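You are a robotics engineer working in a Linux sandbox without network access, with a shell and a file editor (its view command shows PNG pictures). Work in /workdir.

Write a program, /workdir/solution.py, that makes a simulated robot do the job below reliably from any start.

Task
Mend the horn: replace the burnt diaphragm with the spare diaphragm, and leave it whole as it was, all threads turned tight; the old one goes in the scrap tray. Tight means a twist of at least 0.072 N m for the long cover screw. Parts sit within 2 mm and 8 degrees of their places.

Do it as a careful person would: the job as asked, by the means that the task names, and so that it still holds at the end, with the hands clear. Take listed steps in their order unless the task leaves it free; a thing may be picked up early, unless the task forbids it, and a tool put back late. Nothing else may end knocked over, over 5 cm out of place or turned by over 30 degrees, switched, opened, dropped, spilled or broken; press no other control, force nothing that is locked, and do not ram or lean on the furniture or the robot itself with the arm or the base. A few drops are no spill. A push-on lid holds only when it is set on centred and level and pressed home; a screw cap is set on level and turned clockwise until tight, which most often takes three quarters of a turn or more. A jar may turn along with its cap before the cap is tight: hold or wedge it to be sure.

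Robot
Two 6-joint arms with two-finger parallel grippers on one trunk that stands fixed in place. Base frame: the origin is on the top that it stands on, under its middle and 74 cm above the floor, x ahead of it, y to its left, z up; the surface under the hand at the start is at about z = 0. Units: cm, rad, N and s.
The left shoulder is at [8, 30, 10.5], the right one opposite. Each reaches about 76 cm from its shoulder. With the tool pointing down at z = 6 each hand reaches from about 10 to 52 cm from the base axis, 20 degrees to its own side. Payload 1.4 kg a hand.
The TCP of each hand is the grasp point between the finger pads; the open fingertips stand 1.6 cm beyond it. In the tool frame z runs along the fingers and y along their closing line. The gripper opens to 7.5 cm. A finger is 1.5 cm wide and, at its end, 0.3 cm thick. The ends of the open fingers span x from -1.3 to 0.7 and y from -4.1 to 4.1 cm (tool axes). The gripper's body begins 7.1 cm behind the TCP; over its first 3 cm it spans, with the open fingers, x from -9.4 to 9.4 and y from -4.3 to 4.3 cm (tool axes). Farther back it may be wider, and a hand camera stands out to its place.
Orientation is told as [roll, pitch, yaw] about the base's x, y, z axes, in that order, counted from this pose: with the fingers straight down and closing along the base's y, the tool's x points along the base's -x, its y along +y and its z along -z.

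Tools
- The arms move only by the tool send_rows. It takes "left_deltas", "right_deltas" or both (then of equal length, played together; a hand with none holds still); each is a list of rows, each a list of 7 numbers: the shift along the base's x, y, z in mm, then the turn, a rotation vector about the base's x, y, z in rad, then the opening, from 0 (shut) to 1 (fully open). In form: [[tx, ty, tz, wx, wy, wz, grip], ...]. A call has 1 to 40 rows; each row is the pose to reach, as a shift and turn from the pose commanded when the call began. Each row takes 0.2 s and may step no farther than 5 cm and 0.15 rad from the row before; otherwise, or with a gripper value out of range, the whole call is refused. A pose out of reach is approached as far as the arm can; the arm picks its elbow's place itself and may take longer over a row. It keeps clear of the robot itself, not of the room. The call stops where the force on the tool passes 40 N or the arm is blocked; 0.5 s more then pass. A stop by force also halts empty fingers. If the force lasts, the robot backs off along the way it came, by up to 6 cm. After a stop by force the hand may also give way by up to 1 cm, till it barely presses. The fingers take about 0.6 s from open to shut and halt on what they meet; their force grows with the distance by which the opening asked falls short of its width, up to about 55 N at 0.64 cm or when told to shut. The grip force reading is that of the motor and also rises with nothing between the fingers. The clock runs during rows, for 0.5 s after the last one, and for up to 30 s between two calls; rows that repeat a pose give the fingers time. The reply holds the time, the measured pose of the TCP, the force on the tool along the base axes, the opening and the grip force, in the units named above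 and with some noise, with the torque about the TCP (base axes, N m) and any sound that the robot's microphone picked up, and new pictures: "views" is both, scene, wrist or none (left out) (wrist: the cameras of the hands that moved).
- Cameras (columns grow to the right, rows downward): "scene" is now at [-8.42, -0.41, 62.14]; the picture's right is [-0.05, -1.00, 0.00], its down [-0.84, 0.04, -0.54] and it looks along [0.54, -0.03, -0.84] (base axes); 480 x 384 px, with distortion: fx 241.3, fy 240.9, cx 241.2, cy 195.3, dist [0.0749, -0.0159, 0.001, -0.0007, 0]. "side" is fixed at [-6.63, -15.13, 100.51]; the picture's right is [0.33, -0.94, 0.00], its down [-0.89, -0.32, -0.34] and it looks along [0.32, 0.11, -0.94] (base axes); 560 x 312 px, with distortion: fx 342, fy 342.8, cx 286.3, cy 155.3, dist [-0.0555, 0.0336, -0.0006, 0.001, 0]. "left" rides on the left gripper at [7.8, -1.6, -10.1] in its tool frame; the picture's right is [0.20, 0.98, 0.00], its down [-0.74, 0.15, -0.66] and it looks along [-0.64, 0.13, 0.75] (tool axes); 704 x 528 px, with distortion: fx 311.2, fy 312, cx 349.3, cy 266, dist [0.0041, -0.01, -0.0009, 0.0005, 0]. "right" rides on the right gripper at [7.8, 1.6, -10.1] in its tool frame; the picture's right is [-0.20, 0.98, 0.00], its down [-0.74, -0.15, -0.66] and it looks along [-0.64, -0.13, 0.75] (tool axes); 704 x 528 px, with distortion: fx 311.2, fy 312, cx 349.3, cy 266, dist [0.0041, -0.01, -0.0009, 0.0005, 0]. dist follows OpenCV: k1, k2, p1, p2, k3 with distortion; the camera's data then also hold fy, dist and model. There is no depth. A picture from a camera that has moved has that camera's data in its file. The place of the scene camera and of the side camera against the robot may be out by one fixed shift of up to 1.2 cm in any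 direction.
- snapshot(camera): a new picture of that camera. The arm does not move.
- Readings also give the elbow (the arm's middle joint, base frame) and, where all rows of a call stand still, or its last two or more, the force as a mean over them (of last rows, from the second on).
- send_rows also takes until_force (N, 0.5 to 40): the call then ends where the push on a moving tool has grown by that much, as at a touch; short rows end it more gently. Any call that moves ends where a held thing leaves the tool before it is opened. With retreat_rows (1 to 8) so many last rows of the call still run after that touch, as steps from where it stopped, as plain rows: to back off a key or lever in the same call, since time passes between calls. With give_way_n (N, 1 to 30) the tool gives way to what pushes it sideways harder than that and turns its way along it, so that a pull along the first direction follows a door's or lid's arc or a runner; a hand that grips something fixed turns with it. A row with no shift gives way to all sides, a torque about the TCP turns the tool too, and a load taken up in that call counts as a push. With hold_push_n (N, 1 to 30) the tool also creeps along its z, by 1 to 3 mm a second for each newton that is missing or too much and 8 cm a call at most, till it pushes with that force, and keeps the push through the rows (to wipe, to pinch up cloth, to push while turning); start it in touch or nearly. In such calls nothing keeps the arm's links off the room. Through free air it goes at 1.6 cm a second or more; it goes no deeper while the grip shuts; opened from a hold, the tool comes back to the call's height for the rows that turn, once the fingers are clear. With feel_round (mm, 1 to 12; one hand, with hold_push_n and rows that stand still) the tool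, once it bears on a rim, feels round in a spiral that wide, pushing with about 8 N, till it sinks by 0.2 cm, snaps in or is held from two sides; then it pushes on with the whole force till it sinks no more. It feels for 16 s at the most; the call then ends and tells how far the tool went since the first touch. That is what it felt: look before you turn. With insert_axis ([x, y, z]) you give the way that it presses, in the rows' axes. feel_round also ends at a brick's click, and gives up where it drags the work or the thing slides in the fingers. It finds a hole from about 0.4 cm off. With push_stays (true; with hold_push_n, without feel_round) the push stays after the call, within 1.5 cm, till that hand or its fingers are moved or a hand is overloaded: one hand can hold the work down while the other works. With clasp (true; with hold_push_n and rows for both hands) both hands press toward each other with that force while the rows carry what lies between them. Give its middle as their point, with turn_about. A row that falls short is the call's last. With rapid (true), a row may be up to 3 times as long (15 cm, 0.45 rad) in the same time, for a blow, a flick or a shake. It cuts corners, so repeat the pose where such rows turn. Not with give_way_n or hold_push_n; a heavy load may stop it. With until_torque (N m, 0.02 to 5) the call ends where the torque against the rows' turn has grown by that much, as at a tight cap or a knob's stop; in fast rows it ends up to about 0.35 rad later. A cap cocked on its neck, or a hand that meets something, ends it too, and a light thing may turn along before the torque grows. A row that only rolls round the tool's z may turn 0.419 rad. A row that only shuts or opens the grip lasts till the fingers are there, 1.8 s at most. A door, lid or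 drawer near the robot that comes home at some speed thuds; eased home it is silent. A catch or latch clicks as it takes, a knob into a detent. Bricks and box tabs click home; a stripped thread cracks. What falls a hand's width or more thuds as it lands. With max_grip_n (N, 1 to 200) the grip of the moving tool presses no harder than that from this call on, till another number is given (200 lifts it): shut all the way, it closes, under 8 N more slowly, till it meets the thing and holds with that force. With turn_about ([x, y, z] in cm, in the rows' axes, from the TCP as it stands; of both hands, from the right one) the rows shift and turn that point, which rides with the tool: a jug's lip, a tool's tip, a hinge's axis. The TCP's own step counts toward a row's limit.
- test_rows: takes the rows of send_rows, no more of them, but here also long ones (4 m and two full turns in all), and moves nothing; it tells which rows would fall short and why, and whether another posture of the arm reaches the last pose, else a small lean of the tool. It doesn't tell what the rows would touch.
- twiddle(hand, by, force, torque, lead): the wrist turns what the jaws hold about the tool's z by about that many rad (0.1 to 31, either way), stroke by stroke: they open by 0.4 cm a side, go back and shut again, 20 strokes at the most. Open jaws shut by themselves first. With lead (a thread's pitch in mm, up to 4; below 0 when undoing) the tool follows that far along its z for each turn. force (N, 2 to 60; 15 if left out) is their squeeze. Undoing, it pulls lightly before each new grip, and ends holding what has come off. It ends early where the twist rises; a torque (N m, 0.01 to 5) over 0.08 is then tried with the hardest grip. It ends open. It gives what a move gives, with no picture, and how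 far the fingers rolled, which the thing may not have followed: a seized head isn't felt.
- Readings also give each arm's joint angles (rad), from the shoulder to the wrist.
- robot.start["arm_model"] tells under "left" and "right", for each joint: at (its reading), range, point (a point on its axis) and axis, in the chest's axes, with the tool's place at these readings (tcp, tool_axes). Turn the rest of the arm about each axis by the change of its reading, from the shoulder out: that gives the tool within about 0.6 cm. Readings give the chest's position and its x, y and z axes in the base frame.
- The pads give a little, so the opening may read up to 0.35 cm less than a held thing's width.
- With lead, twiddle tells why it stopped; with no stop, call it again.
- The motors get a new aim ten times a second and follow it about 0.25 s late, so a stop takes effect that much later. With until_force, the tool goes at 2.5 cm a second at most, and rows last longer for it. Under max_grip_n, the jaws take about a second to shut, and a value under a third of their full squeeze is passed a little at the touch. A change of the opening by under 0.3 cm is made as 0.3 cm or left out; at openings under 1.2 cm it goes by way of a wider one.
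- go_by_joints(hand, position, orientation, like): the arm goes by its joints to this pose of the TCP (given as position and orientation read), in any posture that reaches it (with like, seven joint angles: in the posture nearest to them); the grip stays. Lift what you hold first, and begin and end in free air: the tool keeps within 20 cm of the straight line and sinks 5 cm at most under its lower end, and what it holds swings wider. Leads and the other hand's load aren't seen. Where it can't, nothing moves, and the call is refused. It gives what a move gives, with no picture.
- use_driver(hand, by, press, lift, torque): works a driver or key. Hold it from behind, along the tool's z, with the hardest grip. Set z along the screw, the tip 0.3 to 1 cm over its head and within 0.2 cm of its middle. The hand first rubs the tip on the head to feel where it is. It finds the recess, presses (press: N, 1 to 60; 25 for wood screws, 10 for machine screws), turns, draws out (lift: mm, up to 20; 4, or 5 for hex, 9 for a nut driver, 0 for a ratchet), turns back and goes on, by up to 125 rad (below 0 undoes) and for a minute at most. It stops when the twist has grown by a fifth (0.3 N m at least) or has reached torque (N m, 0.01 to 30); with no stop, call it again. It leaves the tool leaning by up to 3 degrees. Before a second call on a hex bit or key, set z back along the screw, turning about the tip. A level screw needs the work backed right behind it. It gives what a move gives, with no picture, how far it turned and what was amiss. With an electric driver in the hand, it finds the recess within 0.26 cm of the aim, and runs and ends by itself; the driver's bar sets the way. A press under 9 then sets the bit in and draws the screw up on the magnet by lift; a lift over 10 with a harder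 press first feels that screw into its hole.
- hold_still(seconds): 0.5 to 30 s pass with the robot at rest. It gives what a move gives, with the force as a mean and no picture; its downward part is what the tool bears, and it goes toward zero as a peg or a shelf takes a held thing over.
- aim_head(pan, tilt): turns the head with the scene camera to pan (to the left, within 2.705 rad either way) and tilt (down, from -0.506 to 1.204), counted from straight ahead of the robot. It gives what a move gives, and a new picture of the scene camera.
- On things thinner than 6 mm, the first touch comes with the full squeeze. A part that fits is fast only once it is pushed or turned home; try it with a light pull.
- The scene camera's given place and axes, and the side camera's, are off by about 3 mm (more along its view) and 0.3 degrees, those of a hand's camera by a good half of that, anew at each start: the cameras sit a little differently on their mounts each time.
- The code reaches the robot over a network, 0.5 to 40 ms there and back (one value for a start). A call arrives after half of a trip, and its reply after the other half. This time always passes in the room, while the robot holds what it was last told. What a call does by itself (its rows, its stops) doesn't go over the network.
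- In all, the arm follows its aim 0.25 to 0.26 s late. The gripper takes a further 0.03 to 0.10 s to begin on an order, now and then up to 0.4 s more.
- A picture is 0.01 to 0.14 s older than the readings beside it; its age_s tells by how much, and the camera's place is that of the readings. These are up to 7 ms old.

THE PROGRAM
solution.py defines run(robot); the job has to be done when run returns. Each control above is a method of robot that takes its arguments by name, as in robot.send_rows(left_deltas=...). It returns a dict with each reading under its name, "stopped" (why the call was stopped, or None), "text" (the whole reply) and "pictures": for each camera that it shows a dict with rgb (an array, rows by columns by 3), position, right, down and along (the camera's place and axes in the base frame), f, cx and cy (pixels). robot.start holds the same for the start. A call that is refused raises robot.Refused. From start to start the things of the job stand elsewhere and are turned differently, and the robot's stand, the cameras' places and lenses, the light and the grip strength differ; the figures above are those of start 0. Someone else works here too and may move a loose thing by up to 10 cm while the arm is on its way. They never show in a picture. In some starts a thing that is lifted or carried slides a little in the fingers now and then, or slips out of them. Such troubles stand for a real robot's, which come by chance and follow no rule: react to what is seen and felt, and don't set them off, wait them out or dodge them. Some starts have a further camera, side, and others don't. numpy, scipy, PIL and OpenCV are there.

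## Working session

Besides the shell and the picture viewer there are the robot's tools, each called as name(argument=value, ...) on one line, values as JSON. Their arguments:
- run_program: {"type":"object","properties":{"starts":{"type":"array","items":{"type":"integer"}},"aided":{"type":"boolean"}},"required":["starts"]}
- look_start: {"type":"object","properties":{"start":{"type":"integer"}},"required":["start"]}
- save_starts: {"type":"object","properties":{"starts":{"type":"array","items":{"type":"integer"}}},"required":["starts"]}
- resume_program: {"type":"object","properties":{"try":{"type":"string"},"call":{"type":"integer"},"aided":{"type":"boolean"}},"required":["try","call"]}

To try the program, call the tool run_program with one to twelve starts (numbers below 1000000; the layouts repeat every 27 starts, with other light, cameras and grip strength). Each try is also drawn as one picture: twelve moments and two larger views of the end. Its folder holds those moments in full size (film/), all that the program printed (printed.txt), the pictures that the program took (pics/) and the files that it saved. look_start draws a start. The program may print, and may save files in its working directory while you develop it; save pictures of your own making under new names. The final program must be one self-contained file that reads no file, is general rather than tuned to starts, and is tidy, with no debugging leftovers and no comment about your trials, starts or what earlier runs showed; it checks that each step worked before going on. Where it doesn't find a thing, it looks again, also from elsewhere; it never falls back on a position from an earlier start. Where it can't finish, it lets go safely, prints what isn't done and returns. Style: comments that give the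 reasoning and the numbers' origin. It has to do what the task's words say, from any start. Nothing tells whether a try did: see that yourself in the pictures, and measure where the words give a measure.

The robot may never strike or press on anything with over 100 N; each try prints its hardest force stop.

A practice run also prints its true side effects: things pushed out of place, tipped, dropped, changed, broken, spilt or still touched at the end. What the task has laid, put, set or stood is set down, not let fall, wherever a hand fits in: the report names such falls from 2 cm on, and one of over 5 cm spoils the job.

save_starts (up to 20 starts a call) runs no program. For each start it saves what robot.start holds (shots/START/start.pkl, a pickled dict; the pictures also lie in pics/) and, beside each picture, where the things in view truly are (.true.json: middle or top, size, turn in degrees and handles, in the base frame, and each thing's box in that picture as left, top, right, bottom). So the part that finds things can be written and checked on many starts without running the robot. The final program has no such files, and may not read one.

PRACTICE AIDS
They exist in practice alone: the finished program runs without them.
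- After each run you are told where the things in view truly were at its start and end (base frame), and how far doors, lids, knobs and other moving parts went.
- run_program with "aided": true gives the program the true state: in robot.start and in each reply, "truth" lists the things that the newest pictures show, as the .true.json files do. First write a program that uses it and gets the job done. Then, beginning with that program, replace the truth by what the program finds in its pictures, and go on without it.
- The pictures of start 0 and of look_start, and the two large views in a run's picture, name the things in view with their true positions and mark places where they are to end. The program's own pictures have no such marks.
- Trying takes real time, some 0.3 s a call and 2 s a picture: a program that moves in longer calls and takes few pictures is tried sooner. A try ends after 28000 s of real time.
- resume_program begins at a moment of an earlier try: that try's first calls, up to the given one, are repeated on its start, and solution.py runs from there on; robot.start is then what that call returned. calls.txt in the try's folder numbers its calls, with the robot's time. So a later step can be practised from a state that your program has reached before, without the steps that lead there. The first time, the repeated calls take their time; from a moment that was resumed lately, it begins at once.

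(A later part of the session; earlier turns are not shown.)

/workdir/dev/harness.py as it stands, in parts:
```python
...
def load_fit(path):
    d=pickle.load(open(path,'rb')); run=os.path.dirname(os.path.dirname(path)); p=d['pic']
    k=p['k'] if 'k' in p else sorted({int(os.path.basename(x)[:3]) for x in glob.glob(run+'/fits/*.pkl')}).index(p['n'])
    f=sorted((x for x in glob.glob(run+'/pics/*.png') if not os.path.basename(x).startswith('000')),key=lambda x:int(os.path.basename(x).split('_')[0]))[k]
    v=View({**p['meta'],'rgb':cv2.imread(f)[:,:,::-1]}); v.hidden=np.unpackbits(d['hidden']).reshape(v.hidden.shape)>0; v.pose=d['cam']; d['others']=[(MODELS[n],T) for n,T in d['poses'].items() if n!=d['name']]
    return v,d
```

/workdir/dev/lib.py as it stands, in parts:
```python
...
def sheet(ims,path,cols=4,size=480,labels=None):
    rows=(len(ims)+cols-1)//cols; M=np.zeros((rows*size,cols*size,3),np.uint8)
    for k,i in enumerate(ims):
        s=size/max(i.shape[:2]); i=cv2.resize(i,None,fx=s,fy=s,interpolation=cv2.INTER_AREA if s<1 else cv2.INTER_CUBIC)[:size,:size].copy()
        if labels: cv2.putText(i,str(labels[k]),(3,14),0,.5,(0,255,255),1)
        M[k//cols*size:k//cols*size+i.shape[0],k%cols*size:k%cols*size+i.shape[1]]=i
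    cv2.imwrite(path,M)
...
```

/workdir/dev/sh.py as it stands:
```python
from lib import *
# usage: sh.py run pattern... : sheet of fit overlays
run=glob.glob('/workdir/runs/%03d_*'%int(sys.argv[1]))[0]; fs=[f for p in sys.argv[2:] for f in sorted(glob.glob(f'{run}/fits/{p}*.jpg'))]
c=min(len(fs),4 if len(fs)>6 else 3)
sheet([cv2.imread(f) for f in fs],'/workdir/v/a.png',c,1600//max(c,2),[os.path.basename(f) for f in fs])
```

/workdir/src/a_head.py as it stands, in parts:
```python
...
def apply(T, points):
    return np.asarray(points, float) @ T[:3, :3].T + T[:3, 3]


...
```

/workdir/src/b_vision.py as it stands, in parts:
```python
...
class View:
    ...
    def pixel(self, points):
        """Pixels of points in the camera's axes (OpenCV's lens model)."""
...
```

View /workdir/v/a.png

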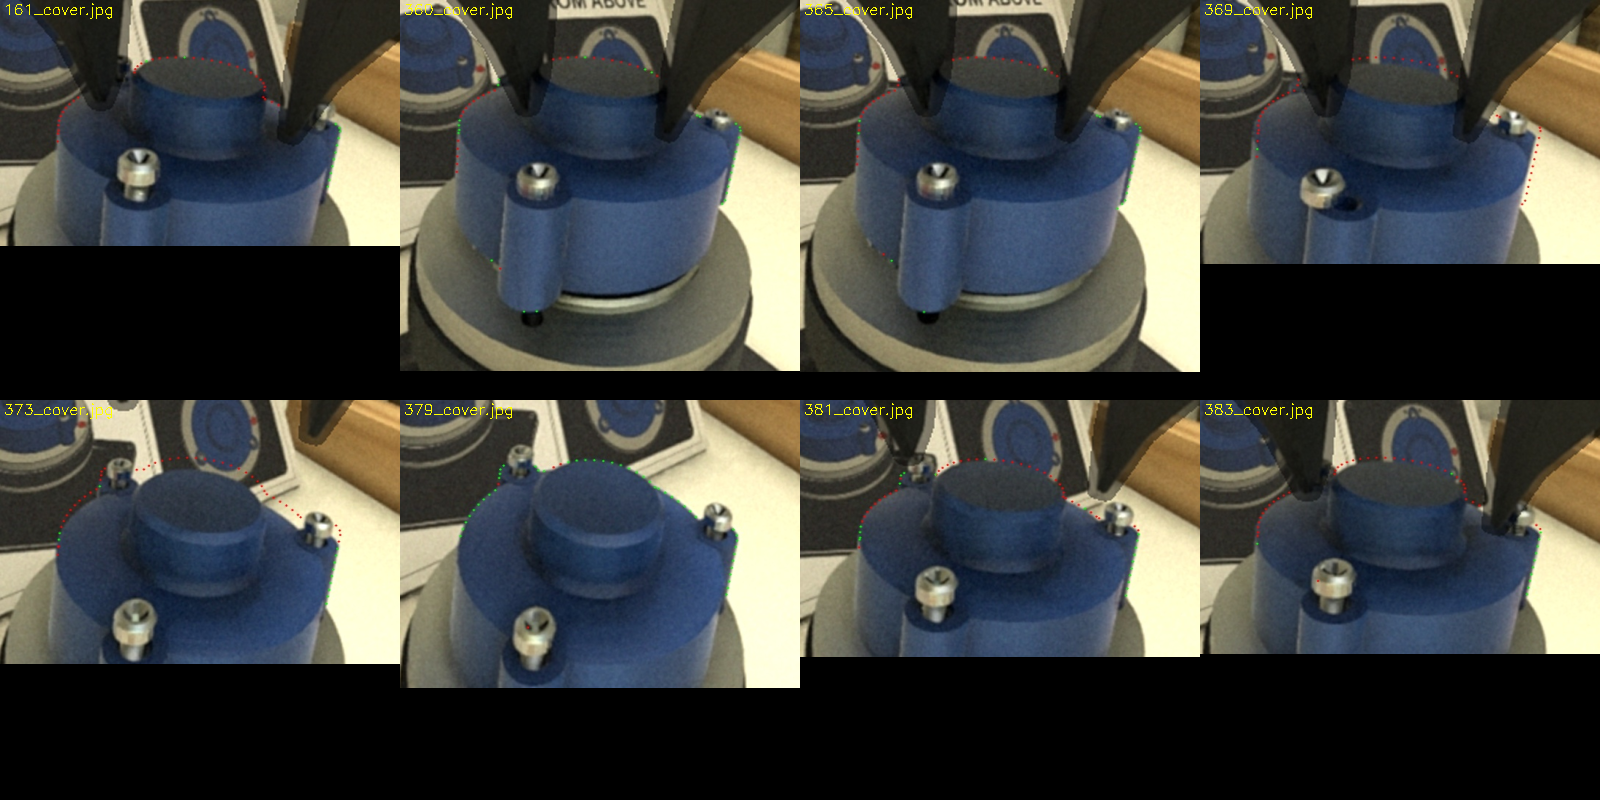

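```bash
cd /workdir; python - <<'E'
import json,numpy as np
np.set_printoptions(suppress=True,precision=1,linewidth=200)
for l in open('runs/027_start0/sends.jsonl'):
    d=json.loads(l)
    if 162<=d['n']<=166 or 361<=d['n']<=390:
        print(d['n'],d['side'][0],'aim-q0',(np.array(d['aims'][-1])-d['q0'])*1e3,'moved',(np.array(d['q'])-d['q0'])*1e3,'F',d['F'],'w',d['w'],'rows',len(d['aims']))
E
tail -30 runs/027_start0/calls.txt | cut -c1-200; ls runs/027_start0/pics | tail -20
```

```text
162 l aim-q0 [  7.1  20.5 -18.3   6.2   0.4   1. ] moved [  0.8  10.6 -13.9   4.8   0.6  -0.7] F [-1.0, 1.3, 0.4] w 3.92 rows 3
163 l aim-q0 [  6.3 -87.4  -4.4   1.4  -0.2   1.6] moved [  2.2 -58.9  -4.8  21.1   1.5   1. ] F [1.9, -2.5, -0.4] w 3.92 rows 11
164 l aim-q0 [  4.1 -51.7   0.4 -19.7  -1.7   0.7] moved [  0.  -25.5   2.4  -2.4  -1.3  -0.5] F [2.2, -3.1, -1.0] w 3.92 rows 4
165 l aim-q0 [  4.1 -33.9  -2.1 -17.3  -0.4   1.1] moved [ 0.  -6.9 -0.6 -0.2  1.2  0.9] F [0.9, -0.7, -1.6] w 3.92 rows 2
166 l aim-q0 [  4.1 -27.1  -1.4 -17.1  -1.6   0.2] moved [0. 0. 0. 0. 0. 0.] F [1.5, -1.3, -1.2] w 3.92 rows 1
361 l aim-q0 [ -5.2   9.  -15.3 -13.9 -12.4  -8.5] moved [ 0.   3.  -0.7 -0.8 -4.2 -2.2] F [-3.3, 3.6, -2.5] w 3.92 rows 2
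362 l aim-q0 [ -5.2   6.  -21.7   4.9  -9.9  -7.5] moved [-0.3  0.5 -3.   6.7 -0.5 -3.2] F [-3.6, 3.8, -2.7] w 3.92 rows 2
363 l aim-q0 [ -5.    5.5 -21.6   0.7 -12.5  -4.3] moved [ 0.   1.  -4.3  3.5  0.1  0.1] F [-2.7, 3.9, -2.5] w 3.92 rows 2
364 l aim-q0 [ -5.    4.6 -18.3  -2.8 -15.8  -4.4] moved [ 0.  -0.3  0.2  0.2 -4.7 -0.5] F [-1.8, 2.6, -3.1] w 3.92 rows 2
365 l aim-q0 [ -5.    4.9 -18.5  -2.9 -11.1  -3.9] moved [ 0.   0.  -0.  -0.   0.4  0.6] F [-1.2, 2.3, -2.1] w 3.92 rows 1
366 l aim-q0 [ -5.   18.9 -18.5  -2.9 -11.5  -4.5] moved [  0.    7.4  -1.3   2.3 -11.2  -7.3] F [-0.5, 0.1, -3.6] w 3.92 rows 3
367 l aim-q0 [ -5.   19.5 -17.2  -5.2  -0.3   2.8] moved [  0.    9.4 -16.2  15.7   1.8   0.2] F [-2.8, 3.9, -2.3] w 3.89 rows 2
368 l aim-q0 [ -5.   12.2  -1.  -20.9  -2.1   2.6] moved [ 0.  -0.6  1.5 -2.   1.5  0.1] F [0.7, -0.1, 1.1] w 3.89 rows 2
369 l aim-q0 [ -5.   12.8  -2.5 -18.9  -3.6   2.5] moved [ 0.  -0.   0.  -0.  -0.   1.1] F [0.2, 0.0, 1.1] w 3.89 rows 1
370 l aim-q0 [ -5.   12.8  -2.5 -18.8  -3.6   1.5] moved [ 0.   0.4  0.   0.1 -1.5  1.1] F [-1.9, 0.8, -0.4] w 5.37 rows 3
371 l aim-q0 [ -5.  -64.9  -2.5 -19.   -2.    0.3] moved [ -2.  -41.1  -1.3 -14.2  -1.9  -1.3] F [0.1, -0.2, -1.6] w 5.37 rows 8
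372 l aim-q0 [ -3.  -38.   -1.2  -4.8  -0.2   1.6] moved [ -1.3 -19.9  -3.9  -1.8  -0.7  -0.8] F [1.0, -2.3, -0.1] w 5.37 rows 3
373 l aim-q0 [ -1.7 -18.1   2.7  -2.9   0.5   2.4] moved [0. 0. 0. 0. 0. 0.] F [0.9, -2.6, 0.7] w 5.37 rows 1
374 l aim-q0 [ -1.7 -18.1   2.7  -2.9   0.5   2.4] moved [ 0.   0.1  0.1  1.9 -0.   0.1] F [0.2, -1.2, -1.9] w 7.48 rows 3
375 l aim-q0 [  16.7 -292.3  331.1   33.2   39.2   19.6] moved [  14.2 -281.   320.4   28.    33.    18. ] F [3.3, -3.4, 1.6] w 7.48 rows 8
376 l aim-q0 [  2.5 -11.2  10.7   5.2   6.3   1.6] moved [ 0.   0.5  0.1 -0.4 -0.5 -0.3] F [2.2, -2.1, 1.5] w 7.48 rows 1
377 l aim-q0 [ -19.3  256.  -345.6    6.2  -25.2  -16.9] moved [ -11.7  246.7 -342.4   10.2  -13.3  -11.9] F [-3.7, 2.6, -1.7] w 7.48 rows 8
378 l aim-q0 [ -7.6   9.3  -3.2  -4.1 -11.9  -4.9] moved [-1.2  2.5 -5.9  1.  -7.  -1.7] F [-1.9, 0.9, -0.5] w 5.37 rows 3
379 l aim-q0 [-6.4  6.8  2.7 -5.1 -4.9 -3.2] moved [0. 0. 0. 0. 0. 0.] F [-1.6, 1.0, 0.0] w 5.37 rows 1
380 l aim-q0 [ 10.3  62.2  56.4 -36.4  16.1  17.9] moved [  6.7  49.5  54.3 -32.3  14.7  14.9] F [0.0, -0.1, 0.7] w 5.37 rows 9
381 l aim-q0 [ 3.7 12.7  2.1 -4.   1.4  3. ] moved [ 0.   0.1  0.1 -0.1  0.  -0. ] F [0.2, 0.4, 0.5] w 5.37 rows 1
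382 l aim-q0 [  3.7  53.4 -28.5  13.4   3.3   3. ] moved [  0.   40.6 -22.4  11.2  -1.1   2.9] F [-1.0, 2.3, -0.7] w 5.37 rows 7
383 l aim-q0 [ 3.7 12.7 -6.1  2.2  4.4  0.1] moved [0. 0. 0. 0. 0. 0.] F [-1.6, 1.4, -0.1] w 5.37 rows 1
384 l aim-q0 [ 3.7 17.3 -6.1  8.5  6.2 -8.4] moved [ 0.   2.1 -0.7  3.4  1.7 -0.1] F [-1.4, 1.2, 0.1] w 5.37 rows 2
385 l aim-q0 [  3.7  18.9  -5.5   6.8   4.5 -10.5] moved [ 0.1  7.6 -1.9  7.3  1.4 -6.4] F [-3.9, 3.9, -2.4] w 5.37 rows 2
386 l aim-q0 [  3.6  11.2 -14.2  -0.5   3.1   6.3] moved [ 0.   2.6 -8.   1.9  0.2  5.6] F [0.6, 0.0, -0.3] w 5.37 rows 2
387 l aim-q0 [ 3.6  8.6 -6.2 -2.5  3.   0.7] moved [ 0.  -0.2  0.4 -0.5 -0.6  1.6] F [-0.2, -0.5, -0.1] w 3.89 rows 3
388 l aim-q0 [  3.6 -94.9  -6.6  -2.    3.5  -0.9] moved [  0.  -24.8  12.5   7.    3.2  -0.8] F [4.4, -4.1, -6.1] w 3.89 rows 12
389 l aim-q0 [   3.6 -117.4  -19.1   -9.     0.3   -0.1] moved [   0.  -101.1    9.9   11.4    1.     0.2] F [-0.4, 1.2, -3.4] w 3.89 rows 7
390 l aim-q0 [  3.6 -16.3 -29.  -20.4  -0.7  -0.3] moved [0. 0. 0. 0. 0. 0.] F [-1.0, 1.8, -4.6] w 3.89 rows 1
370 562.3 s send_rows
371 564.4 s send_rows
372 565.5 s send_rows
373 566.2 s send_rows
374 567.8 s send_rows
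375 569.9 s send_rows
376 570.6 s send_rows
377 572.9 s send_rows
378 575.0 s send_rows
379 575.8 s send_rows
380 578.3 s send_rows
381 579.0 s send_rows
382 581.1 s send_rows
383 581.8 s send_rows
384 583.0 s send_rows
385 583.9 s send_rows
386 584.8 s send_rows
387 587.0 s send_rows
388 589.9 s send_rows
389 592.3 s send_rows
390 593.0 s send_rows
391 594.9 s send_rows
392 595.6 s send_rows
393 599.7 s send_rows
394 600.4 s send_rows
395 604.0 s send_rows
396 604.8 s send_rows
397 613.1 s send_rows
398 615.8 s send_rows
399 616.8 s aim_head
419_left.json
419_left.png
422_left.json
422_left.png
425_left.json
425_left.png
427_left.json
427_left.png
429_left.json
429_left.png
437_left.json
437_left.png
439_left.json
439_left.png
441_left.json
441_left.png
443_left.json
443_left.png
446_scene.json
446_scene.png
```

View /workdir/runs/027_start0/film.png

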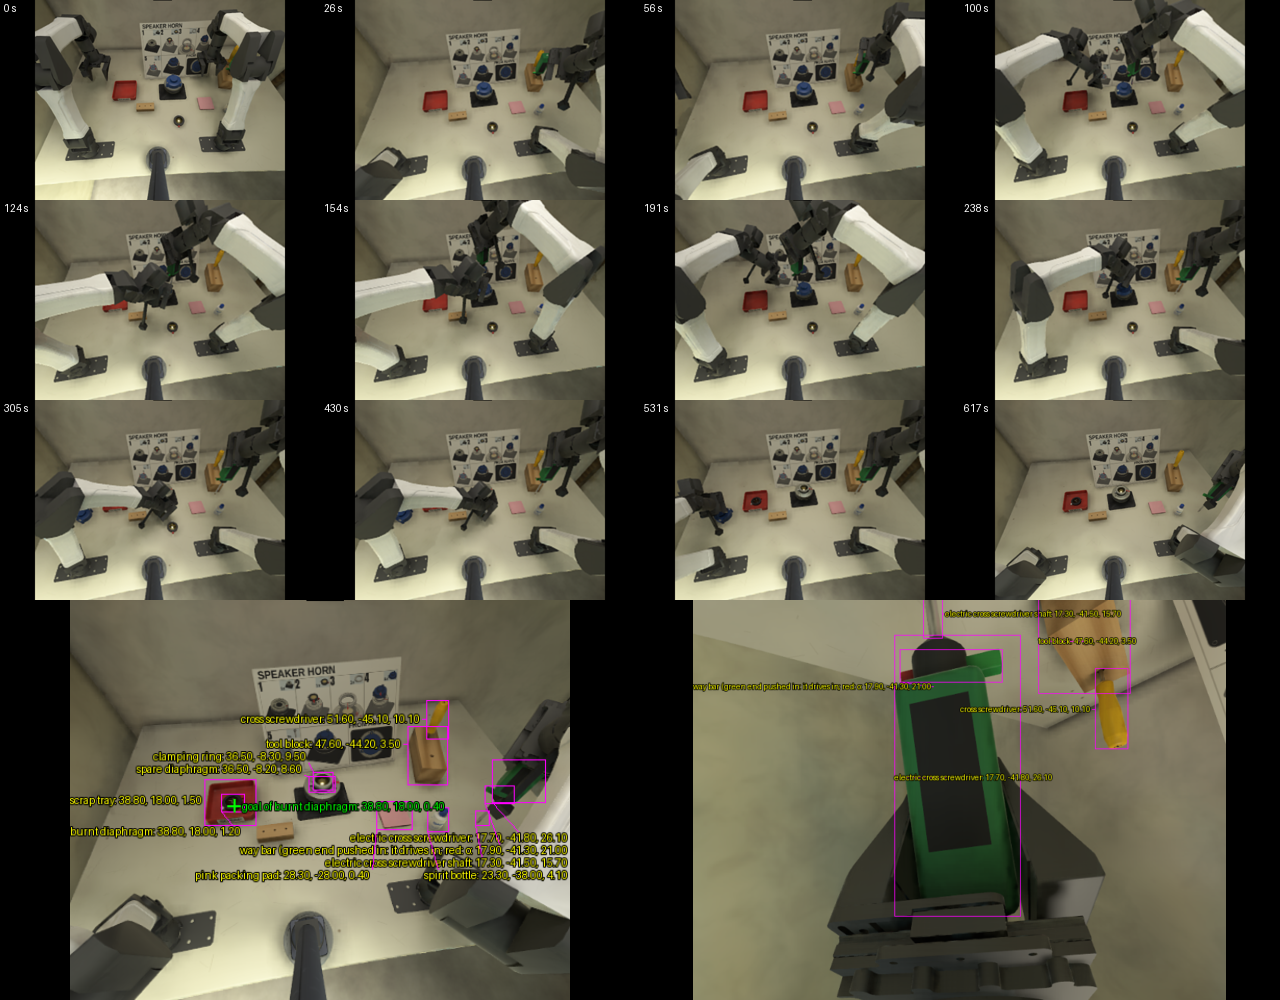

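```bash
cd /workdir; python - <<'E'
import json,numpy as np
np.set_printoptions(suppress=True,precision=0,linewidth=200,formatter={'float':lambda x:'%5.0f'%x})
prev=None
for l in open('runs/027_start0/sends.jsonl'):
    d=json.loads(l)
    if d['side']!='left' or not 253<=d['n']<=340: continue
    a=np.array(d['aims'][-1]); 
    print(d['n'],'rows %2d'%len(d['aims']),'daim',(a-d['a0'])*1e3,'moved',(np.array(d['q'])-d['q0'])*1e3,'aim-q',(a-d['q'])*1e3,'trim',np.array(d['trim'])*1e3,'w',d['w'])
E
```

```text
253 rows  7 daim [   -3    70    20     4     3     5] moved [   -4    43    29   -12     5     8] aim-q [   -6    17    -7     3     7     2] trim [   -0     3     7    -2     0    -1] w 5.35
254 rows  1 daim [    0     0     0     0     0     0] moved [    0     0     0     0     0     0] aim-q [   -6    17    -7     3     7     2] trim [   -0     3     5    -2     2    -1] w 5.35
255 rows  6 daim [    0    45   -25    13     0   -11] moved [   -2    47   -19    12     3    -4] aim-q [   -4    15   -13     4     3    -4] trim [   -0     3     5    -2     2    -1] w 5.35
256 rows  1 daim [    0     0     0     0     0     0] moved [    0     0     0     0     0     0] aim-q [   -4    15   -13     4     3    -4] trim [   -0     2     2    -3     2    -1] w 5.35
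257 rows  2 daim [    0     0    -3     0   -14     0] moved [    0     4   -10     8    -6    -1] aim-q [   -4    11    -7    -4    -6    -3] trim [   -0     2     2    -3     2    -1] w 5.35
258 rows  2 daim [    0     0    -6     0    -2     0] moved [    0    -0    -2    -1     1     2] aim-q [   -4    11   -11    -3    -8    -5] trim [   -0     2     4    -3     1    -1] w 5.35
259 rows  2 daim [    0     0    -2     0    -4     0] moved [    0     0    -0     0    -5    -3] aim-q [   -4    11   -13    -3    -7    -1] trim [   -0     2     1    -3    -3    -1] w 5.35
260 rows  1 daim [    0     0     0     0     0     0] moved [    0     0     0     0     0     0] aim-q [   -4    11   -13    -3    -7    -1] trim [   -0     2    -1    -3    -2    -1] w 5.35
261 rows  2 daim [    0    11     0     0     0     0] moved [    0     7    -3     1     1     0] aim-q [   -4    16   -10    -4    -8    -1] trim [   -0     2    -1    -3    -2    -1] w 5.35
262 rows  2 daim [    0     5     0     0     0     0] moved [    0     7    -4     1    -1    -0] aim-q [   -4    14    -6    -5    -7    -1] trim [   -0     2    -1    -3    -2    -1] w 5.35
263 rows  1 daim [    0     0     0     0     0     0] moved [    0     0     0     0     0     0] aim-q [   -4    14    -6    -5    -7    -1] trim [   -0     2    -1    -3    -2    -1] w 5.35
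264 rows  3 daim [    0     0     0     0     0     0] moved [    0     7    -6    -0    -0    -0] aim-q [   -4     7     0    -5    -7    -1] trim [   -0     2    -1    -3    -2    -1] w 7.51
265 rows  8 daim [    0   -69     0     0     0     0] moved [   -1   -44    -4     3    -4    -0] aim-q [   -4   -18     5    -8    -3    -1] trim [   -0     2    -1    -3    -2    -1] w 7.51
266 rows  3 daim [    0   -12     0     0     0     0] moved [    0   -14     1    -1     2     1] aim-q [   -4   -16     4    -8    -5    -2] trim [   -0     2    -1    -3    -2    -1] w 7.51
267 rows  2 daim [    0    -3     0     0     0     0] moved [    0    -0     0    -0    -0    -1] aim-q [   -4   -18     4    -7    -4    -1] trim [   -0     2    -1    -3    -2    -1] w 7.51
268 rows  1 daim [    0     0     0     0     0     0] moved [    0     0     0     0     0     0] aim-q [   -4   -18     4    -7    -4    -1] trim [   -0     2    -1    -3    -2    -1] w 7.51
269 rows  3 daim [    0     0     0     0     0     0] moved [    0     0     0     0     0     0] aim-q [   -4   -18     4    -7    -4    -1] trim [   -0     2    -1    -3    -2    -1] w 7.51
270 rows 18 daim [  214   -25    89   332   116   155] moved [  204   -54    90   324   104   152] aim-q [    6    10     3     1     8     3] trim [   -0     2    -1    -3    -2    -1] w 7.51
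271 rows  1 daim [    0     0     0     0     0     0] moved [    0     0     0     0     0     0] aim-q [    6    10     3     1     8     3] trim [   -0    -0    -5    -4     0    -2] w 7.51
272 rows  9 daim [   16  -274   599  -798    66    92] moved [   18  -248   592  -782    71    91] aim-q [    4   -15    10   -15     4     4] trim [   -0    -0    -5    -4     0    -2] w 7.51
273 rows  3 daim [    0     0     0     0     0     0] moved [    0     0     0     0     0     0] aim-q [    4   -15    10   -15     4     4] trim [   -1    -1    -3    -6    -1    -1] w 7.51
274 rows  1 daim [    0     0     0     0     0     0] moved [    0     0     0     0     0     0] aim-q [    4   -15    10   -15     4     4] trim [   -1    -1    -3    -6    -1    -1] w 7.51
275 rows  8 daim [  -14    98     1    -3   -10     1] moved [   -5    66    11   -13    -5     5] aim-q [   -5    17     0    -5    -2     0] trim [   -1    -1    -3    -6    -1    -1] w 7.51
276 rows  1 daim [    0     0     0     0     0     0] moved [    0     0     0     0     0     0] aim-q [   -5    17     0    -5    -2     0] trim [   -1     1    -3    -6    -1    -1] w 7.51
277 rows  7 daim [   13    55   -24    15     9   -10] moved [    3    57   -13     7     4    -5] aim-q [    5    15   -11     3     3    -4] trim [   -1     1    -3    -6    -1    -1] w 7.51
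278 rows  1 daim [    0     0     0     0     0     0] moved [    0     0     0     0     0     0] aim-q [    5    15   -11     3     3    -4] trim [   -1     1    -1    -5    -1    -1] w 7.51
279 rows  2 daim [    0     2     0     5   -10     9] moved [    0     4    -1     3    -1     2] aim-q [    5    13   -10     5    -6     3] trim [   -1     1    -1    -5    -1    -1] w 7.51
280 rows  3 daim [    0     0     0     0     0     0] moved [    0     3    -2    -0    -4     2] aim-q [    5     9    -8     6    -2     1] trim [   -1     1    -1    -3    -1    -1] w 5.51
281 rows  8 daim [    0   -83     0     0     0     0] moved [    0   -56    -9    18     2     0] aim-q [    5   -18     1   -12    -4     0] trim [   -1     1    -1    -3    -1    -1] w 5.51
282 rows  3 daim [    0   -13     0     0     0     0] moved [    1   -15    -0     0     1     0] aim-q [    3   -16     1   -12    -4     0] trim [   -1     1    -1    -3    -1    -1] w 5.51
283 rows  2 daim [    0    -3     0     0     0     0] moved [    0    -8     0    -2     1     0] aim-q [    3   -11     1   -10    -5    -0] trim [   -1     1    -1    -3    -1    -1] w 5.51
284 rows  1 daim [    0     0     0     0     0     0] moved [    0     0     0     0     0     0] aim-q [    3   -11     1   -10    -5    -0] trim [   -1     1    -1    -3    -1    -1] w 5.51
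285 rows 16 daim [ -191   228  -696   458    13   -10] moved [ -180   203  -680   442     4    -9] aim-q [   -8    14   -15     5     4    -1] trim [   -1     1    -1    -3    -1    -1] w 5.51
286 rows  1 daim [    0     0     0     0     0     0] moved [    0     0     0     0     0     0] aim-q [   -8    14   -15     5     4    -1] trim [   -1     1    -2    -3    -1    -1] w 5.51
287 rows  7 daim [   -4    52    -8     8   -16     9] moved [   -7    59   -21    21    -8     5] aim-q [   -5     6    -2    -8    -4     3] trim [   -1     1    -2    -3    -1    -1] w 5.51
288 rows  1 daim [    0     0     0     0     0     0] moved [    0     0     0     0     0     0] aim-q [   -5     6    -2    -8    -4     3] trim [   -1    -3     4    -9    -1    -1] w 5.51
289 rows  7 daim [   13    40    29   -19    10     0] moved [    3    31    20   -14     2     2] aim-q [    5    15     7   -12     3     1] trim [   -1    -3     4    -9    -1    -1] w 5.51
290 rows  1 daim [    0     0     0     0     0     0] moved [    0     0     0    -0     0     0] aim-q [    5    15     7   -12     3     1] trim [   -1    -1    -0    -7    -1    -1] w 5.51
291 rows  2 daim [    2    -1     0    -7     0    -9] moved [    2     2     0     0     1    -3] aim-q [    5    12     6   -19     2    -5] trim [   -1    -1    -0    -7    -1    -1] w 5.51
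292 rows  2 daim [    0     0     0    -6     0    12] moved [    0     0     0    -5    -1     2] aim-q [    5    12     6   -20     4     6] trim [   -1    -1    -0   -12    -1    -0] w 5.51
293 rows  1 daim [    0     0     0     0     0     0] moved [    0     0     0     0     0     0] aim-q [    5    12     6   -20     4     6] trim [   -1    -1    -0   -13    -1     1] w 5.51
294 rows  2 daim [    0     8     0     0     0     0] moved [    0     3    11   -19     1     0] aim-q [    5    17    -5    -1     3     6] trim [   -1    -1    -0   -13    -1     1] w 5.51
295 rows  3 daim [    0     8     0     0     0     0] moved [    0     4    -1    -6    -0     0] aim-q [    5    21    -4     5     3     6] trim [   -1    -1    -0   -13    -1     1] w 5.51
296 rows  2 daim [    0     8     0     0     0     0] moved [    0    -0     1    -2     0     0] aim-q [    5    29    -6     6     3     6] trim [   -1    -1    -0   -13    -1     1] w 5.51
297 rows  1 daim [    0     0     0     0     0     0] moved [    0     0     0     0     0     0] aim-q [    5    29    -6     6     3     6] trim [   -1    -1    -0   -13    -1     1] w 5.51
298 rows  3 daim [    0     0     0     0     0     0] moved [    0    16    -0     1    -1    -1] aim-q [    5    13    -5     5     4     7] trim [   -1    -1    -0   -13    -1     1] w 7.51
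299 rows  8 daim [    0   -77     0     0     0     0] moved [    1   -51     1     6     1     4] aim-q [    4   -14    -7    -1     3     3] trim [   -1    -1    -0   -13    -1     1] w 7.51
300 rows  2 daim [    0    -7     0     0     0     0] moved [    0    -1    -8     6     0    -1] aim-q [    4   -20     1    -7     3     3] trim [   -1    -1    -0   -13    -1     1] w 7.51
301 rows  3 daim [    0    -9     0     0     0     0] moved [    0   -14     2    -7    -0    -0] aim-q [    4   -16    -1    -0     3     4] trim [   -1    -1    -0   -13    -1     1] w 7.51
302 rows  1 daim [    0     0     0     0     0     0] moved [    0     0     0     0     0     0] aim-q [    4   -16    -1    -0     3     4] trim [   -1    -1    -0   -13    -1     1] w 7.51
303 rows  3 daim [    0     0     0     0     0     0] moved [    0     0     0     0     0     0] aim-q [    4   -16    -1    -0     3     4] trim [   -1    -1    -0   -13    -1     1] w 7.51
304 rows  8 daim [  -25  -283   270    93   -69  -105] moved [  -15  -283   259    86   -56   -94] aim-q [   -6   -16    10     7   -11    -8] trim [   -1    -1    -0   -13    -1     1] w 7.51
305 rows  1 daim [    0     0     0     0     0     0] moved [    0    -0     1    -1     1     0] aim-q [   -6   -16     9     8   -11    -8] trim [   -0    -2    -1    -6    -3    -1] w 7.51
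306 rows  8 daim [   -9   308  -382     9   -22    -0] moved [   -8   280  -367    19   -19    -6] aim-q [   -7    12    -6    -1   -14    -2] trim [   -0    -2    -1    -6    -3    -1] w 7.51
307 rows  3 daim [    0     0     0     0     0     0] moved [    0     0     0     0     0     0] aim-q [   -7    12    -6    -1   -14    -2] trim [   -0    -2     2    -7    -6    -1] w 7.51
308 rows  1 daim [    0     0     0     0     0     0] moved [    0     0     0     0     0     0] aim-q [   -7    12    -6    -1   -14    -2] trim [   -0    -2     2    -7    -6    -1] w 7.51
309 rows  9 daim [   14    62    26   -14    -1     9] moved [    1    61    24    -7   -10     4] aim-q [    6    12    -5    -8    -5     2] trim [   -0    -2     2    -7    -6    -1] w 7.51
310 rows  1 daim [    0     0     0     0     0     0] moved [    0     0    -0    -0    -0    -0] aim-q [    6    12    -5    -8    -5     3] trim [   -0    -1     2    -7    -6    -1] w 7.51
311 rows  6 daim [    1    43   -26    15    10    -9] moved [    2    40   -20     5     2    -4] aim-q [    5    15   -11     2     3    -3] trim [   -0    -1     2    -7    -6    -1] w 7.51
312 rows  1 daim [    0     0     0     0     0     0] moved [    0    -0     0     0     0     0] aim-q [    5    15   -11     2     3    -3] trim [   -0     0     2    -5    -2    -1] w 7.51
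313 rows  2 daim [    0     1     0     2     6     8] moved [    0     1    -0     1     4     2] aim-q [    5    15   -11     3     5     3] trim [   -0     0     2    -5    -2    -1] w 7.51
314 rows  2 daim [    0     2     0     1     2     0] moved [    0     0    -0    -0    -0    -0] aim-q [    5    17   -11     4     7     3] trim [   -0     2     1    -4    -1    -1] w 7.51
315 rows  2 daim [    0     2     0     1     3     0] moved [    0     9    -8    10     4     1] aim-q [    5    10    -3    -5     6     2] trim [   -0     4     1    -3     2    -1] w 7.51
316 rows  2 daim [    0     0   -12     7     0     0] moved [    0     1   -11     3    -2    -1] aim-q [    5     8    -4    -1     8     3] trim [   -0     0     1    -7     1    -1] w 7.51
317 rows  2 daim [    0     6     0     5     1     1] moved [    0     7    -6     9     5     3] aim-q [    5     8     2    -5     4     2] trim [   -0     0     5    -8     3    -1] w 7.51
318 rows  3 daim [    0     0     0     0     0     0] moved [    0    -0     0    -0    -0    -0] aim-q [    5     8     2    -5     4     2] trim [   -0    -3     5   -10     1    -2] w 5.45
319 rows  8 daim [    0   -75     0     0     0     0] moved [    0   -39    -8    11    -1    -0] aim-q [    5   -28     9   -16     5     2] trim [   -0    -3     5   -10     1    -2] w 5.45
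320 rows  3 daim [    0   -16     0     0     0     0] moved [    0   -18    -1    -1     1     0] aim-q [    5   -25    10   -15     4     2] trim [   -0    -3     5   -10     1    -2] w 5.45
321 rows  2 daim [    0    -4     0     0     0     0] moved [    0    -4     0     0    -1    -0] aim-q [    5   -26    10   -15     4     2] trim [   -0    -3     5   -10     1    -2] w 5.45
322 rows  1 daim [    0     0     0     0     0     0] moved [    0     0     0     0     0     0] aim-q [    5   -26    10   -15     4     2] trim [   -0    -3     5   -10     1    -2] w 5.45
323 rows  5 daim [    4  -101   145  -123     5     3] moved [    2  -103   139  -118     2     1] aim-q [    6   -24    16   -20     7     4] trim [   -0    -3     5   -10     1    -2] w 5.45
324 rows  1 daim [    0     0     0     0     0     0] moved [    0     0     0    -0     0    -0] aim-q [    6   -24    16   -20     7     4] trim [   -0    -7     4   -11     2    -1] w 5.45
325 rows  7 daim [    1    66     1    -3     4    -0] moved [    1    29    22   -18     6     2] aim-q [    6    13    -5    -4     4     2] trim [   -0    -7     4   -11     2    -1] w 5.45
326 rows  1 daim [    0     0     0     0     0     0] moved [    0     0     0     0     0     0] aim-q [    6    13    -5    -4     4     2] trim [   -0    -4     4   -11     2    -1] w 5.45
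327 rows  7 daim [    0    47   -23    13    -9    -9] moved [    1    39    -4     1    -1    -2] aim-q [    5    22   -24     7    -4    -5] trim [   -0    -4     4   -11     2    -1] w 5.45
328 rows  1 daim [    0     0     0     0     0     0] moved [    0     0     0     0     0     0] aim-q [    5    22   -24     7    -4    -5] trim [   -0     3    -4    -6     1    -1] w 5.45
329 rows  2 daim [    0    -0     4     0    12     0] moved [    0    12   -14    11     3    -2] aim-q [    5     9    -5    -4     6    -3] trim [   -0     3    -4    -6     1    -1] w 5.45
330 rows  1 daim [    0     0     0     0     0     0] moved [    0    -0    -0     0    -0     0] aim-q [    5    10    -5    -4     6    -3] trim [   -0    -0     1    -6     1    -1] w 5.45
331 rows  2 daim [    0    11     0     0     0     0] moved [    1     7     0    -2    -1    -1] aim-q [    4    14    -5    -2     6    -2] trim [   -0    -0     1    -6     1    -1] w 5.45
332 rows  2 daim [    0     6     0     0     0     0] moved [    0     2     0    -3     0     0] aim-q [    4    18    -6     0     6    -2] trim [   -0    -0     1    -6     1    -1] w 5.45
333 rows  2 daim [    0     8     0     0     0     0] moved [    0     6    -0     1     1     0] aim-q [    4    20    -5    -1     5    -2] trim [   -0    -0     1    -6     1    -1] w 5.45
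334 rows  1 daim [    0     0     0     0     0     0] moved [    0     0     0     0     0     0] aim-q [    4    20    -5    -1     5    -2] trim [   -0    -0     1    -6     1    -1] w 5.45
335 rows  3 daim [    0     0     0     0     0     0] moved [    0    13    -9     2    -1    -0] aim-q [    4     7     4    -3     6    -2] trim [   -0    -0     1    -6     1    -1] w 7.45
336 rows  8 daim [    0   -72     0     0     0     0] moved [    2   -49     4    -0     5     1] aim-q [    2   -15     0    -3     1    -3] trim [   -0    -0     1    -6     1    -1] w 7.45
337 rows  3 daim [    0    -9     0     0     0     0] moved [    0   -10     0    -0    -1    -1] aim-q [    2   -14    -0    -3     2    -2] trim [   -0    -0     1    -6     1    -1] w 7.45
338 rows  2 daim [    0    -2     0     0     0     0] moved [    0    -3     1     1     0     0] aim-q [    2   -13    -1    -3     2    -3] trim [   -0    -0     1    -6     1    -1] w 7.45
339 rows  1 daim [    0     0     0     0     0     0] moved [    0     0     0     0     0     0] aim-q [    2   -13    -1    -3     2    -3] trim [   -0    -0     1    -6     1    -1] w 7.45
340 rows  3 daim [    0     0     0     0     0     0] moved [    0     0     0     0     0     0] aim-q [    2   -13    -1    -3     2    -3] trim [   -0    -0     1    -6     1    -1] w 7.45
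```

```bash
cd /workdir; cat > dev/t30.py <<'E'
import json,numpy as np,sys,glob
import matplotlib; matplotlib.use('Agg')
E
python -c "import matplotlib" ; cat > dev/t30.py <<'E'
import json,numpy as np,sys,glob
np.set_printoptions(suppress=True,precision=0,linewidth=200,formatter={'float':lambda x:'%5.1f'%x})
D=[json.loads(l) for r in sys.argv[1:] for f in glob.glob('/workdir/runs/%03d_*/sends.jsonl'%int(r)) for l in open(f)]
for side in ('left','right'):
  for name,sel in (('empty',lambda w:w>7.3),('cover',lambda w:3.8<w<4.0),('ring',lambda w:5.42<w<5.55),('spare',lambda w:5.3<w<5.36),('driver',lambda w:4.0<w<4.4)):
    S=[d for d in D if d['side']==side and sel(d['w'])]
    if len(S)<5: continue
    print(side,name,len(S))
    for j in range(6):
        L=np.array([(d['aims'][-1][j]-d['q'][j]-d['strain'][j]-(d['slack'] if j==0 else 0))*1e3 for d in S]); M=np.array([(d['q'][j]-d['q0'][j])*1e3 for d in S])
        pc=lambda x:np.percentile(x,[10,50,90]) if len(x) else ''
        print('  J%d'%(j+1),'long+',pc(L[M>15]),'long-',pc(L[M<-15]),'short+',pc(L[(M>2.5)&(M<15)]),'short-',pc(L[(M<-2.5)&(M>-15)]),'stuck min/max',np.percentile(L[abs(M)<1.5],[0,100]))
E
python dev/t30.py 26 27
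```

```text
left empty 94
  J1 long+ [  0.2   4.0   4.9] long- [ -6.7  -3.7   0.7] short+ [  0.8   2.7   3.0] short- [ -4.9  -4.5  -2.9] stuck min/max [ -6.4   5.9]
  J2 long+ [ 10.6  13.4  17.7] long- [-16.4 -12.4   7.3] short+ [  7.1   8.6  17.0] short- [-16.3 -14.6  -9.7] stuck min/max [-20.0  18.5]
  J3 long+ [ -4.6   7.2  10.1] long- [-21.4 -11.0  -3.2] short+ [  0.0   0.1   0.1] short- [-10.8  -1.3   3.6] stuck min/max [-21.4  10.7]
  J4 long+ [  0.6   6.2  11.4] long- [-14.0  -8.8  -2.5] short+ [ -6.3  -1.1   4.4] short- [ -6.9  -2.4   3.3] stuck min/max [-15.2  10.9]
  J5 long+ [  4.1   6.3   7.6] long- [-15.4 -13.4 -11.2] short+ [  0.8   3.0   5.1] short- [-10.0  -2.3  -1.5] stuck min/max [-14.2   8.0]
  J6 long+ [  1.8   2.9   3.7] long- [-12.4 -11.5  -8.4] short+ [ -0.4   1.7   3.3] short- [ -4.2  -2.7   1.0] stuck min/max [-13.0   6.6]
left cover 42
  J1 long+ [  0.9   3.1   5.3] long- [ -5.3  -3.2   9.7] short+  short- [ -5.3  -2.7   0.8] stuck min/max [ -6.6   5.9]
  J2 long+ [  6.1   8.5  12.3] long- [-36.8 -17.7  -7.4] short+ [  7.4   9.9  11.0] short- [-24.6 -14.6 -13.5] stuck min/max [-27.1  13.5]
  J3 long+ [  1.6   4.6  10.8] long- [-26.9 -17.2  -4.2] short+ [-26.0 -11.5  -0.6] short- [-18.2 -10.9  -1.1] stuck min/max [-29.4  12.1]
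  J4 long+ [-20.2 -14.6  -6.2] long- [-26.9 -22.1 -18.6] short+ [-15.8  -2.8   0.1] short- [-26.1 -20.9 -15.3] stuck min/max [-28.1   5.9]
  J5 long+ [ 14.1  14.1  14.1] long- [-11.5  -3.7   5.0] short+ [  0.4   0.5   0.6] short- [-11.5  -5.0   0.4] stuck min/max [-12.8  14.1]
  J6 long+ [  2.7   2.7   2.7] long- [-12.1  -2.7   3.1] short+ [ -0.0   0.7   3.9] short- [ -5.9  -4.3   3.6] stuck min/max [-14.3   4.9]
left ring 64
  J1 long+ [ -1.5   1.6   4.7] long- [ -6.0  -5.7  -5.5] short+ [ -0.5   2.1   4.2] short- [ -3.5  -3.1  -2.7] stuck min/max [ -6.1   5.4]
  J2 long+ [  6.2  12.7  16.9] long- [-25.5 -18.5  -0.5] short+ [  9.5  13.5  20.9] short- [-22.9 -16.0  -9.1] stuck min/max [-26.0  28.8]
  J3 long+ [ -2.6   7.5  14.8] long- [-13.3  -8.1  -2.9] short+ [ -4.5  -1.4  -0.8] short- [-15.1  -2.6   6.3] stuck min/max [-24.1  16.2]
  J4 long+ [-10.9  -3.8   3.8] long- [-19.8  -4.5  -2.3] short+ [-14.0  -4.9  -1.9] short- [-13.3  -6.5   0.9] stuck min/max [-20.5   7.0]
  J5 long+ [  6.3   6.3   6.3] long- [ -5.1  -5.1  -5.1] short+ [ -0.2   3.0   4.8] short- [ -4.7  -1.7   5.7] stuck min/max [ -5.2   6.8]
  J6 long+ [  5.1   5.1   5.1] long- [ -2.0  -2.0  -2.0] short+ [ -4.6   0.6   2.4] short- [ -4.2  -2.4  -1.5] stuck min/max [ -6.4   6.1]
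left spare 18
  J1 long+  long- [ -4.4  -4.4  -4.4] short+  short- [ -3.6  -3.6  -3.6] stuck min/max [ -4.4   3.4]
  J2 long+ [ 14.8  15.6  16.4] long- [-11.7 -11.2 -10.6] short+ [ 11.4  13.8  15.2] short- [-16.8 -15.6 -14.3] stuck min/max [-14.5  16.6]
  J3 long+ [ -7.3  -7.3  -7.3] long- [-11.3  -5.6  -0.0] short+  short- [ -9.1  -6.3  -1.6] stuck min/max [-13.1   1.4]
  J4 long+  long- [-13.5 -13.5 -13.5] short+ [ -3.0   0.2   3.0] short- [  2.8   2.8   2.8] stuck min/max [-13.5   3.7]
  J5 long+ [  8.9   8.9   8.9] long-  short+ [  3.7   5.1   6.4] short- [ -6.5  -6.1  -5.6] stuck min/max [ -8.4   8.9]
  J6 long+ [  5.7   5.7   5.7] long-  short+ [  2.5   2.5   2.5] short- [ -4.0  -2.8  -1.7] stuck min/max [ -4.3   5.7]Traceback (most recent call last):
  File "<string>", line 1, in <module>
    import matplotlib
ModuleNotFoundError: No module named 'matplotlib'
```

```bash
cd /workdir/dev; python sh.py 027 215_burnt 220_horn 256_spare 263_spare 268_spare 297_ring 302_ring 339_ring 376_horn
```

```text
(no output)
```

View /workdir/v/a.png

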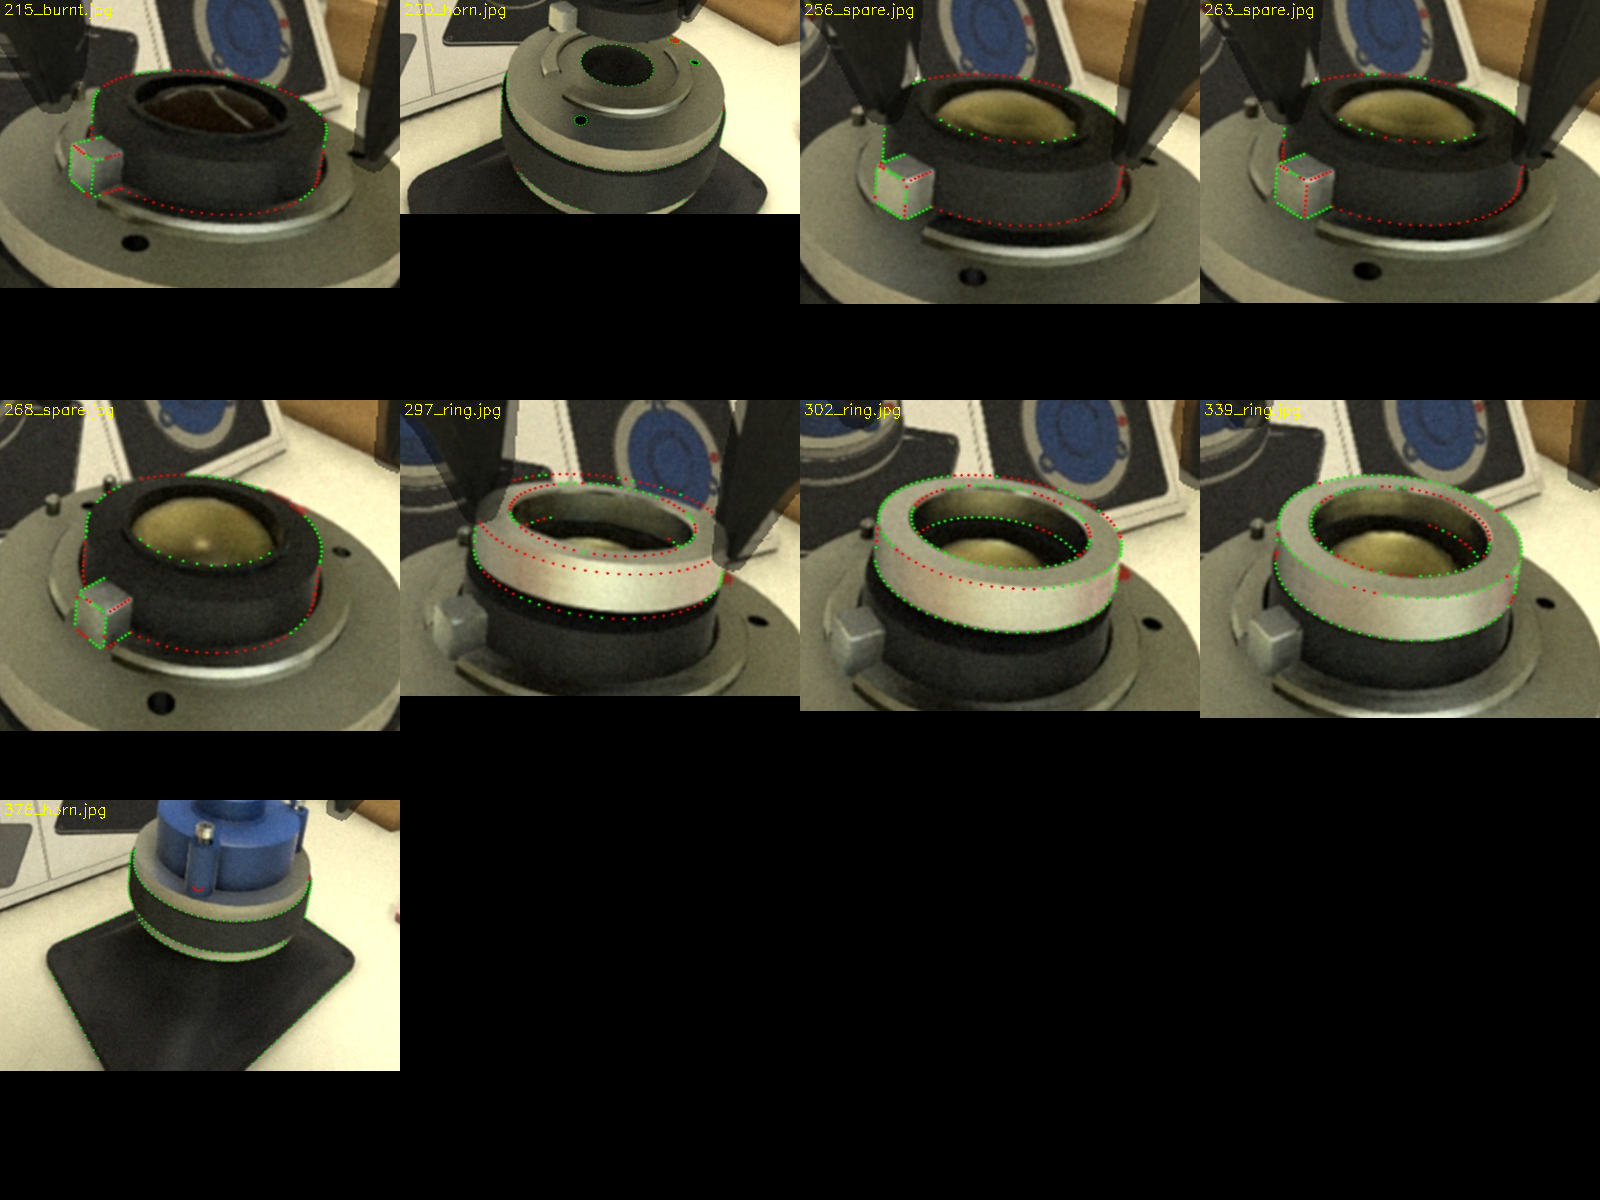

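```bash
cd /workdir/dev; cat > t31.py <<'E'
from harness import *
ims=[]
for n in ('161','354','360','369','373','381'):
    v,d=load_fit(f'/workdir/runs/027_start0/fits/{n}_cover.pkl')
    c=v.pixel(apply(d['guess'],[[0,0,1.8]]))[0].astype(int); r=105
    im=np.clip(v.rgb[max(c[1]-r,0):c[1]+r,c[0]-r:c[0]+r,::-1]*1.7,0,255).astype(np.uint8)[::-1,::-1]
    ims.append(im)
sheet(ims,'/workdir/v/a.png',3,600)
E
python t31.py
```

```text
(no output)
```

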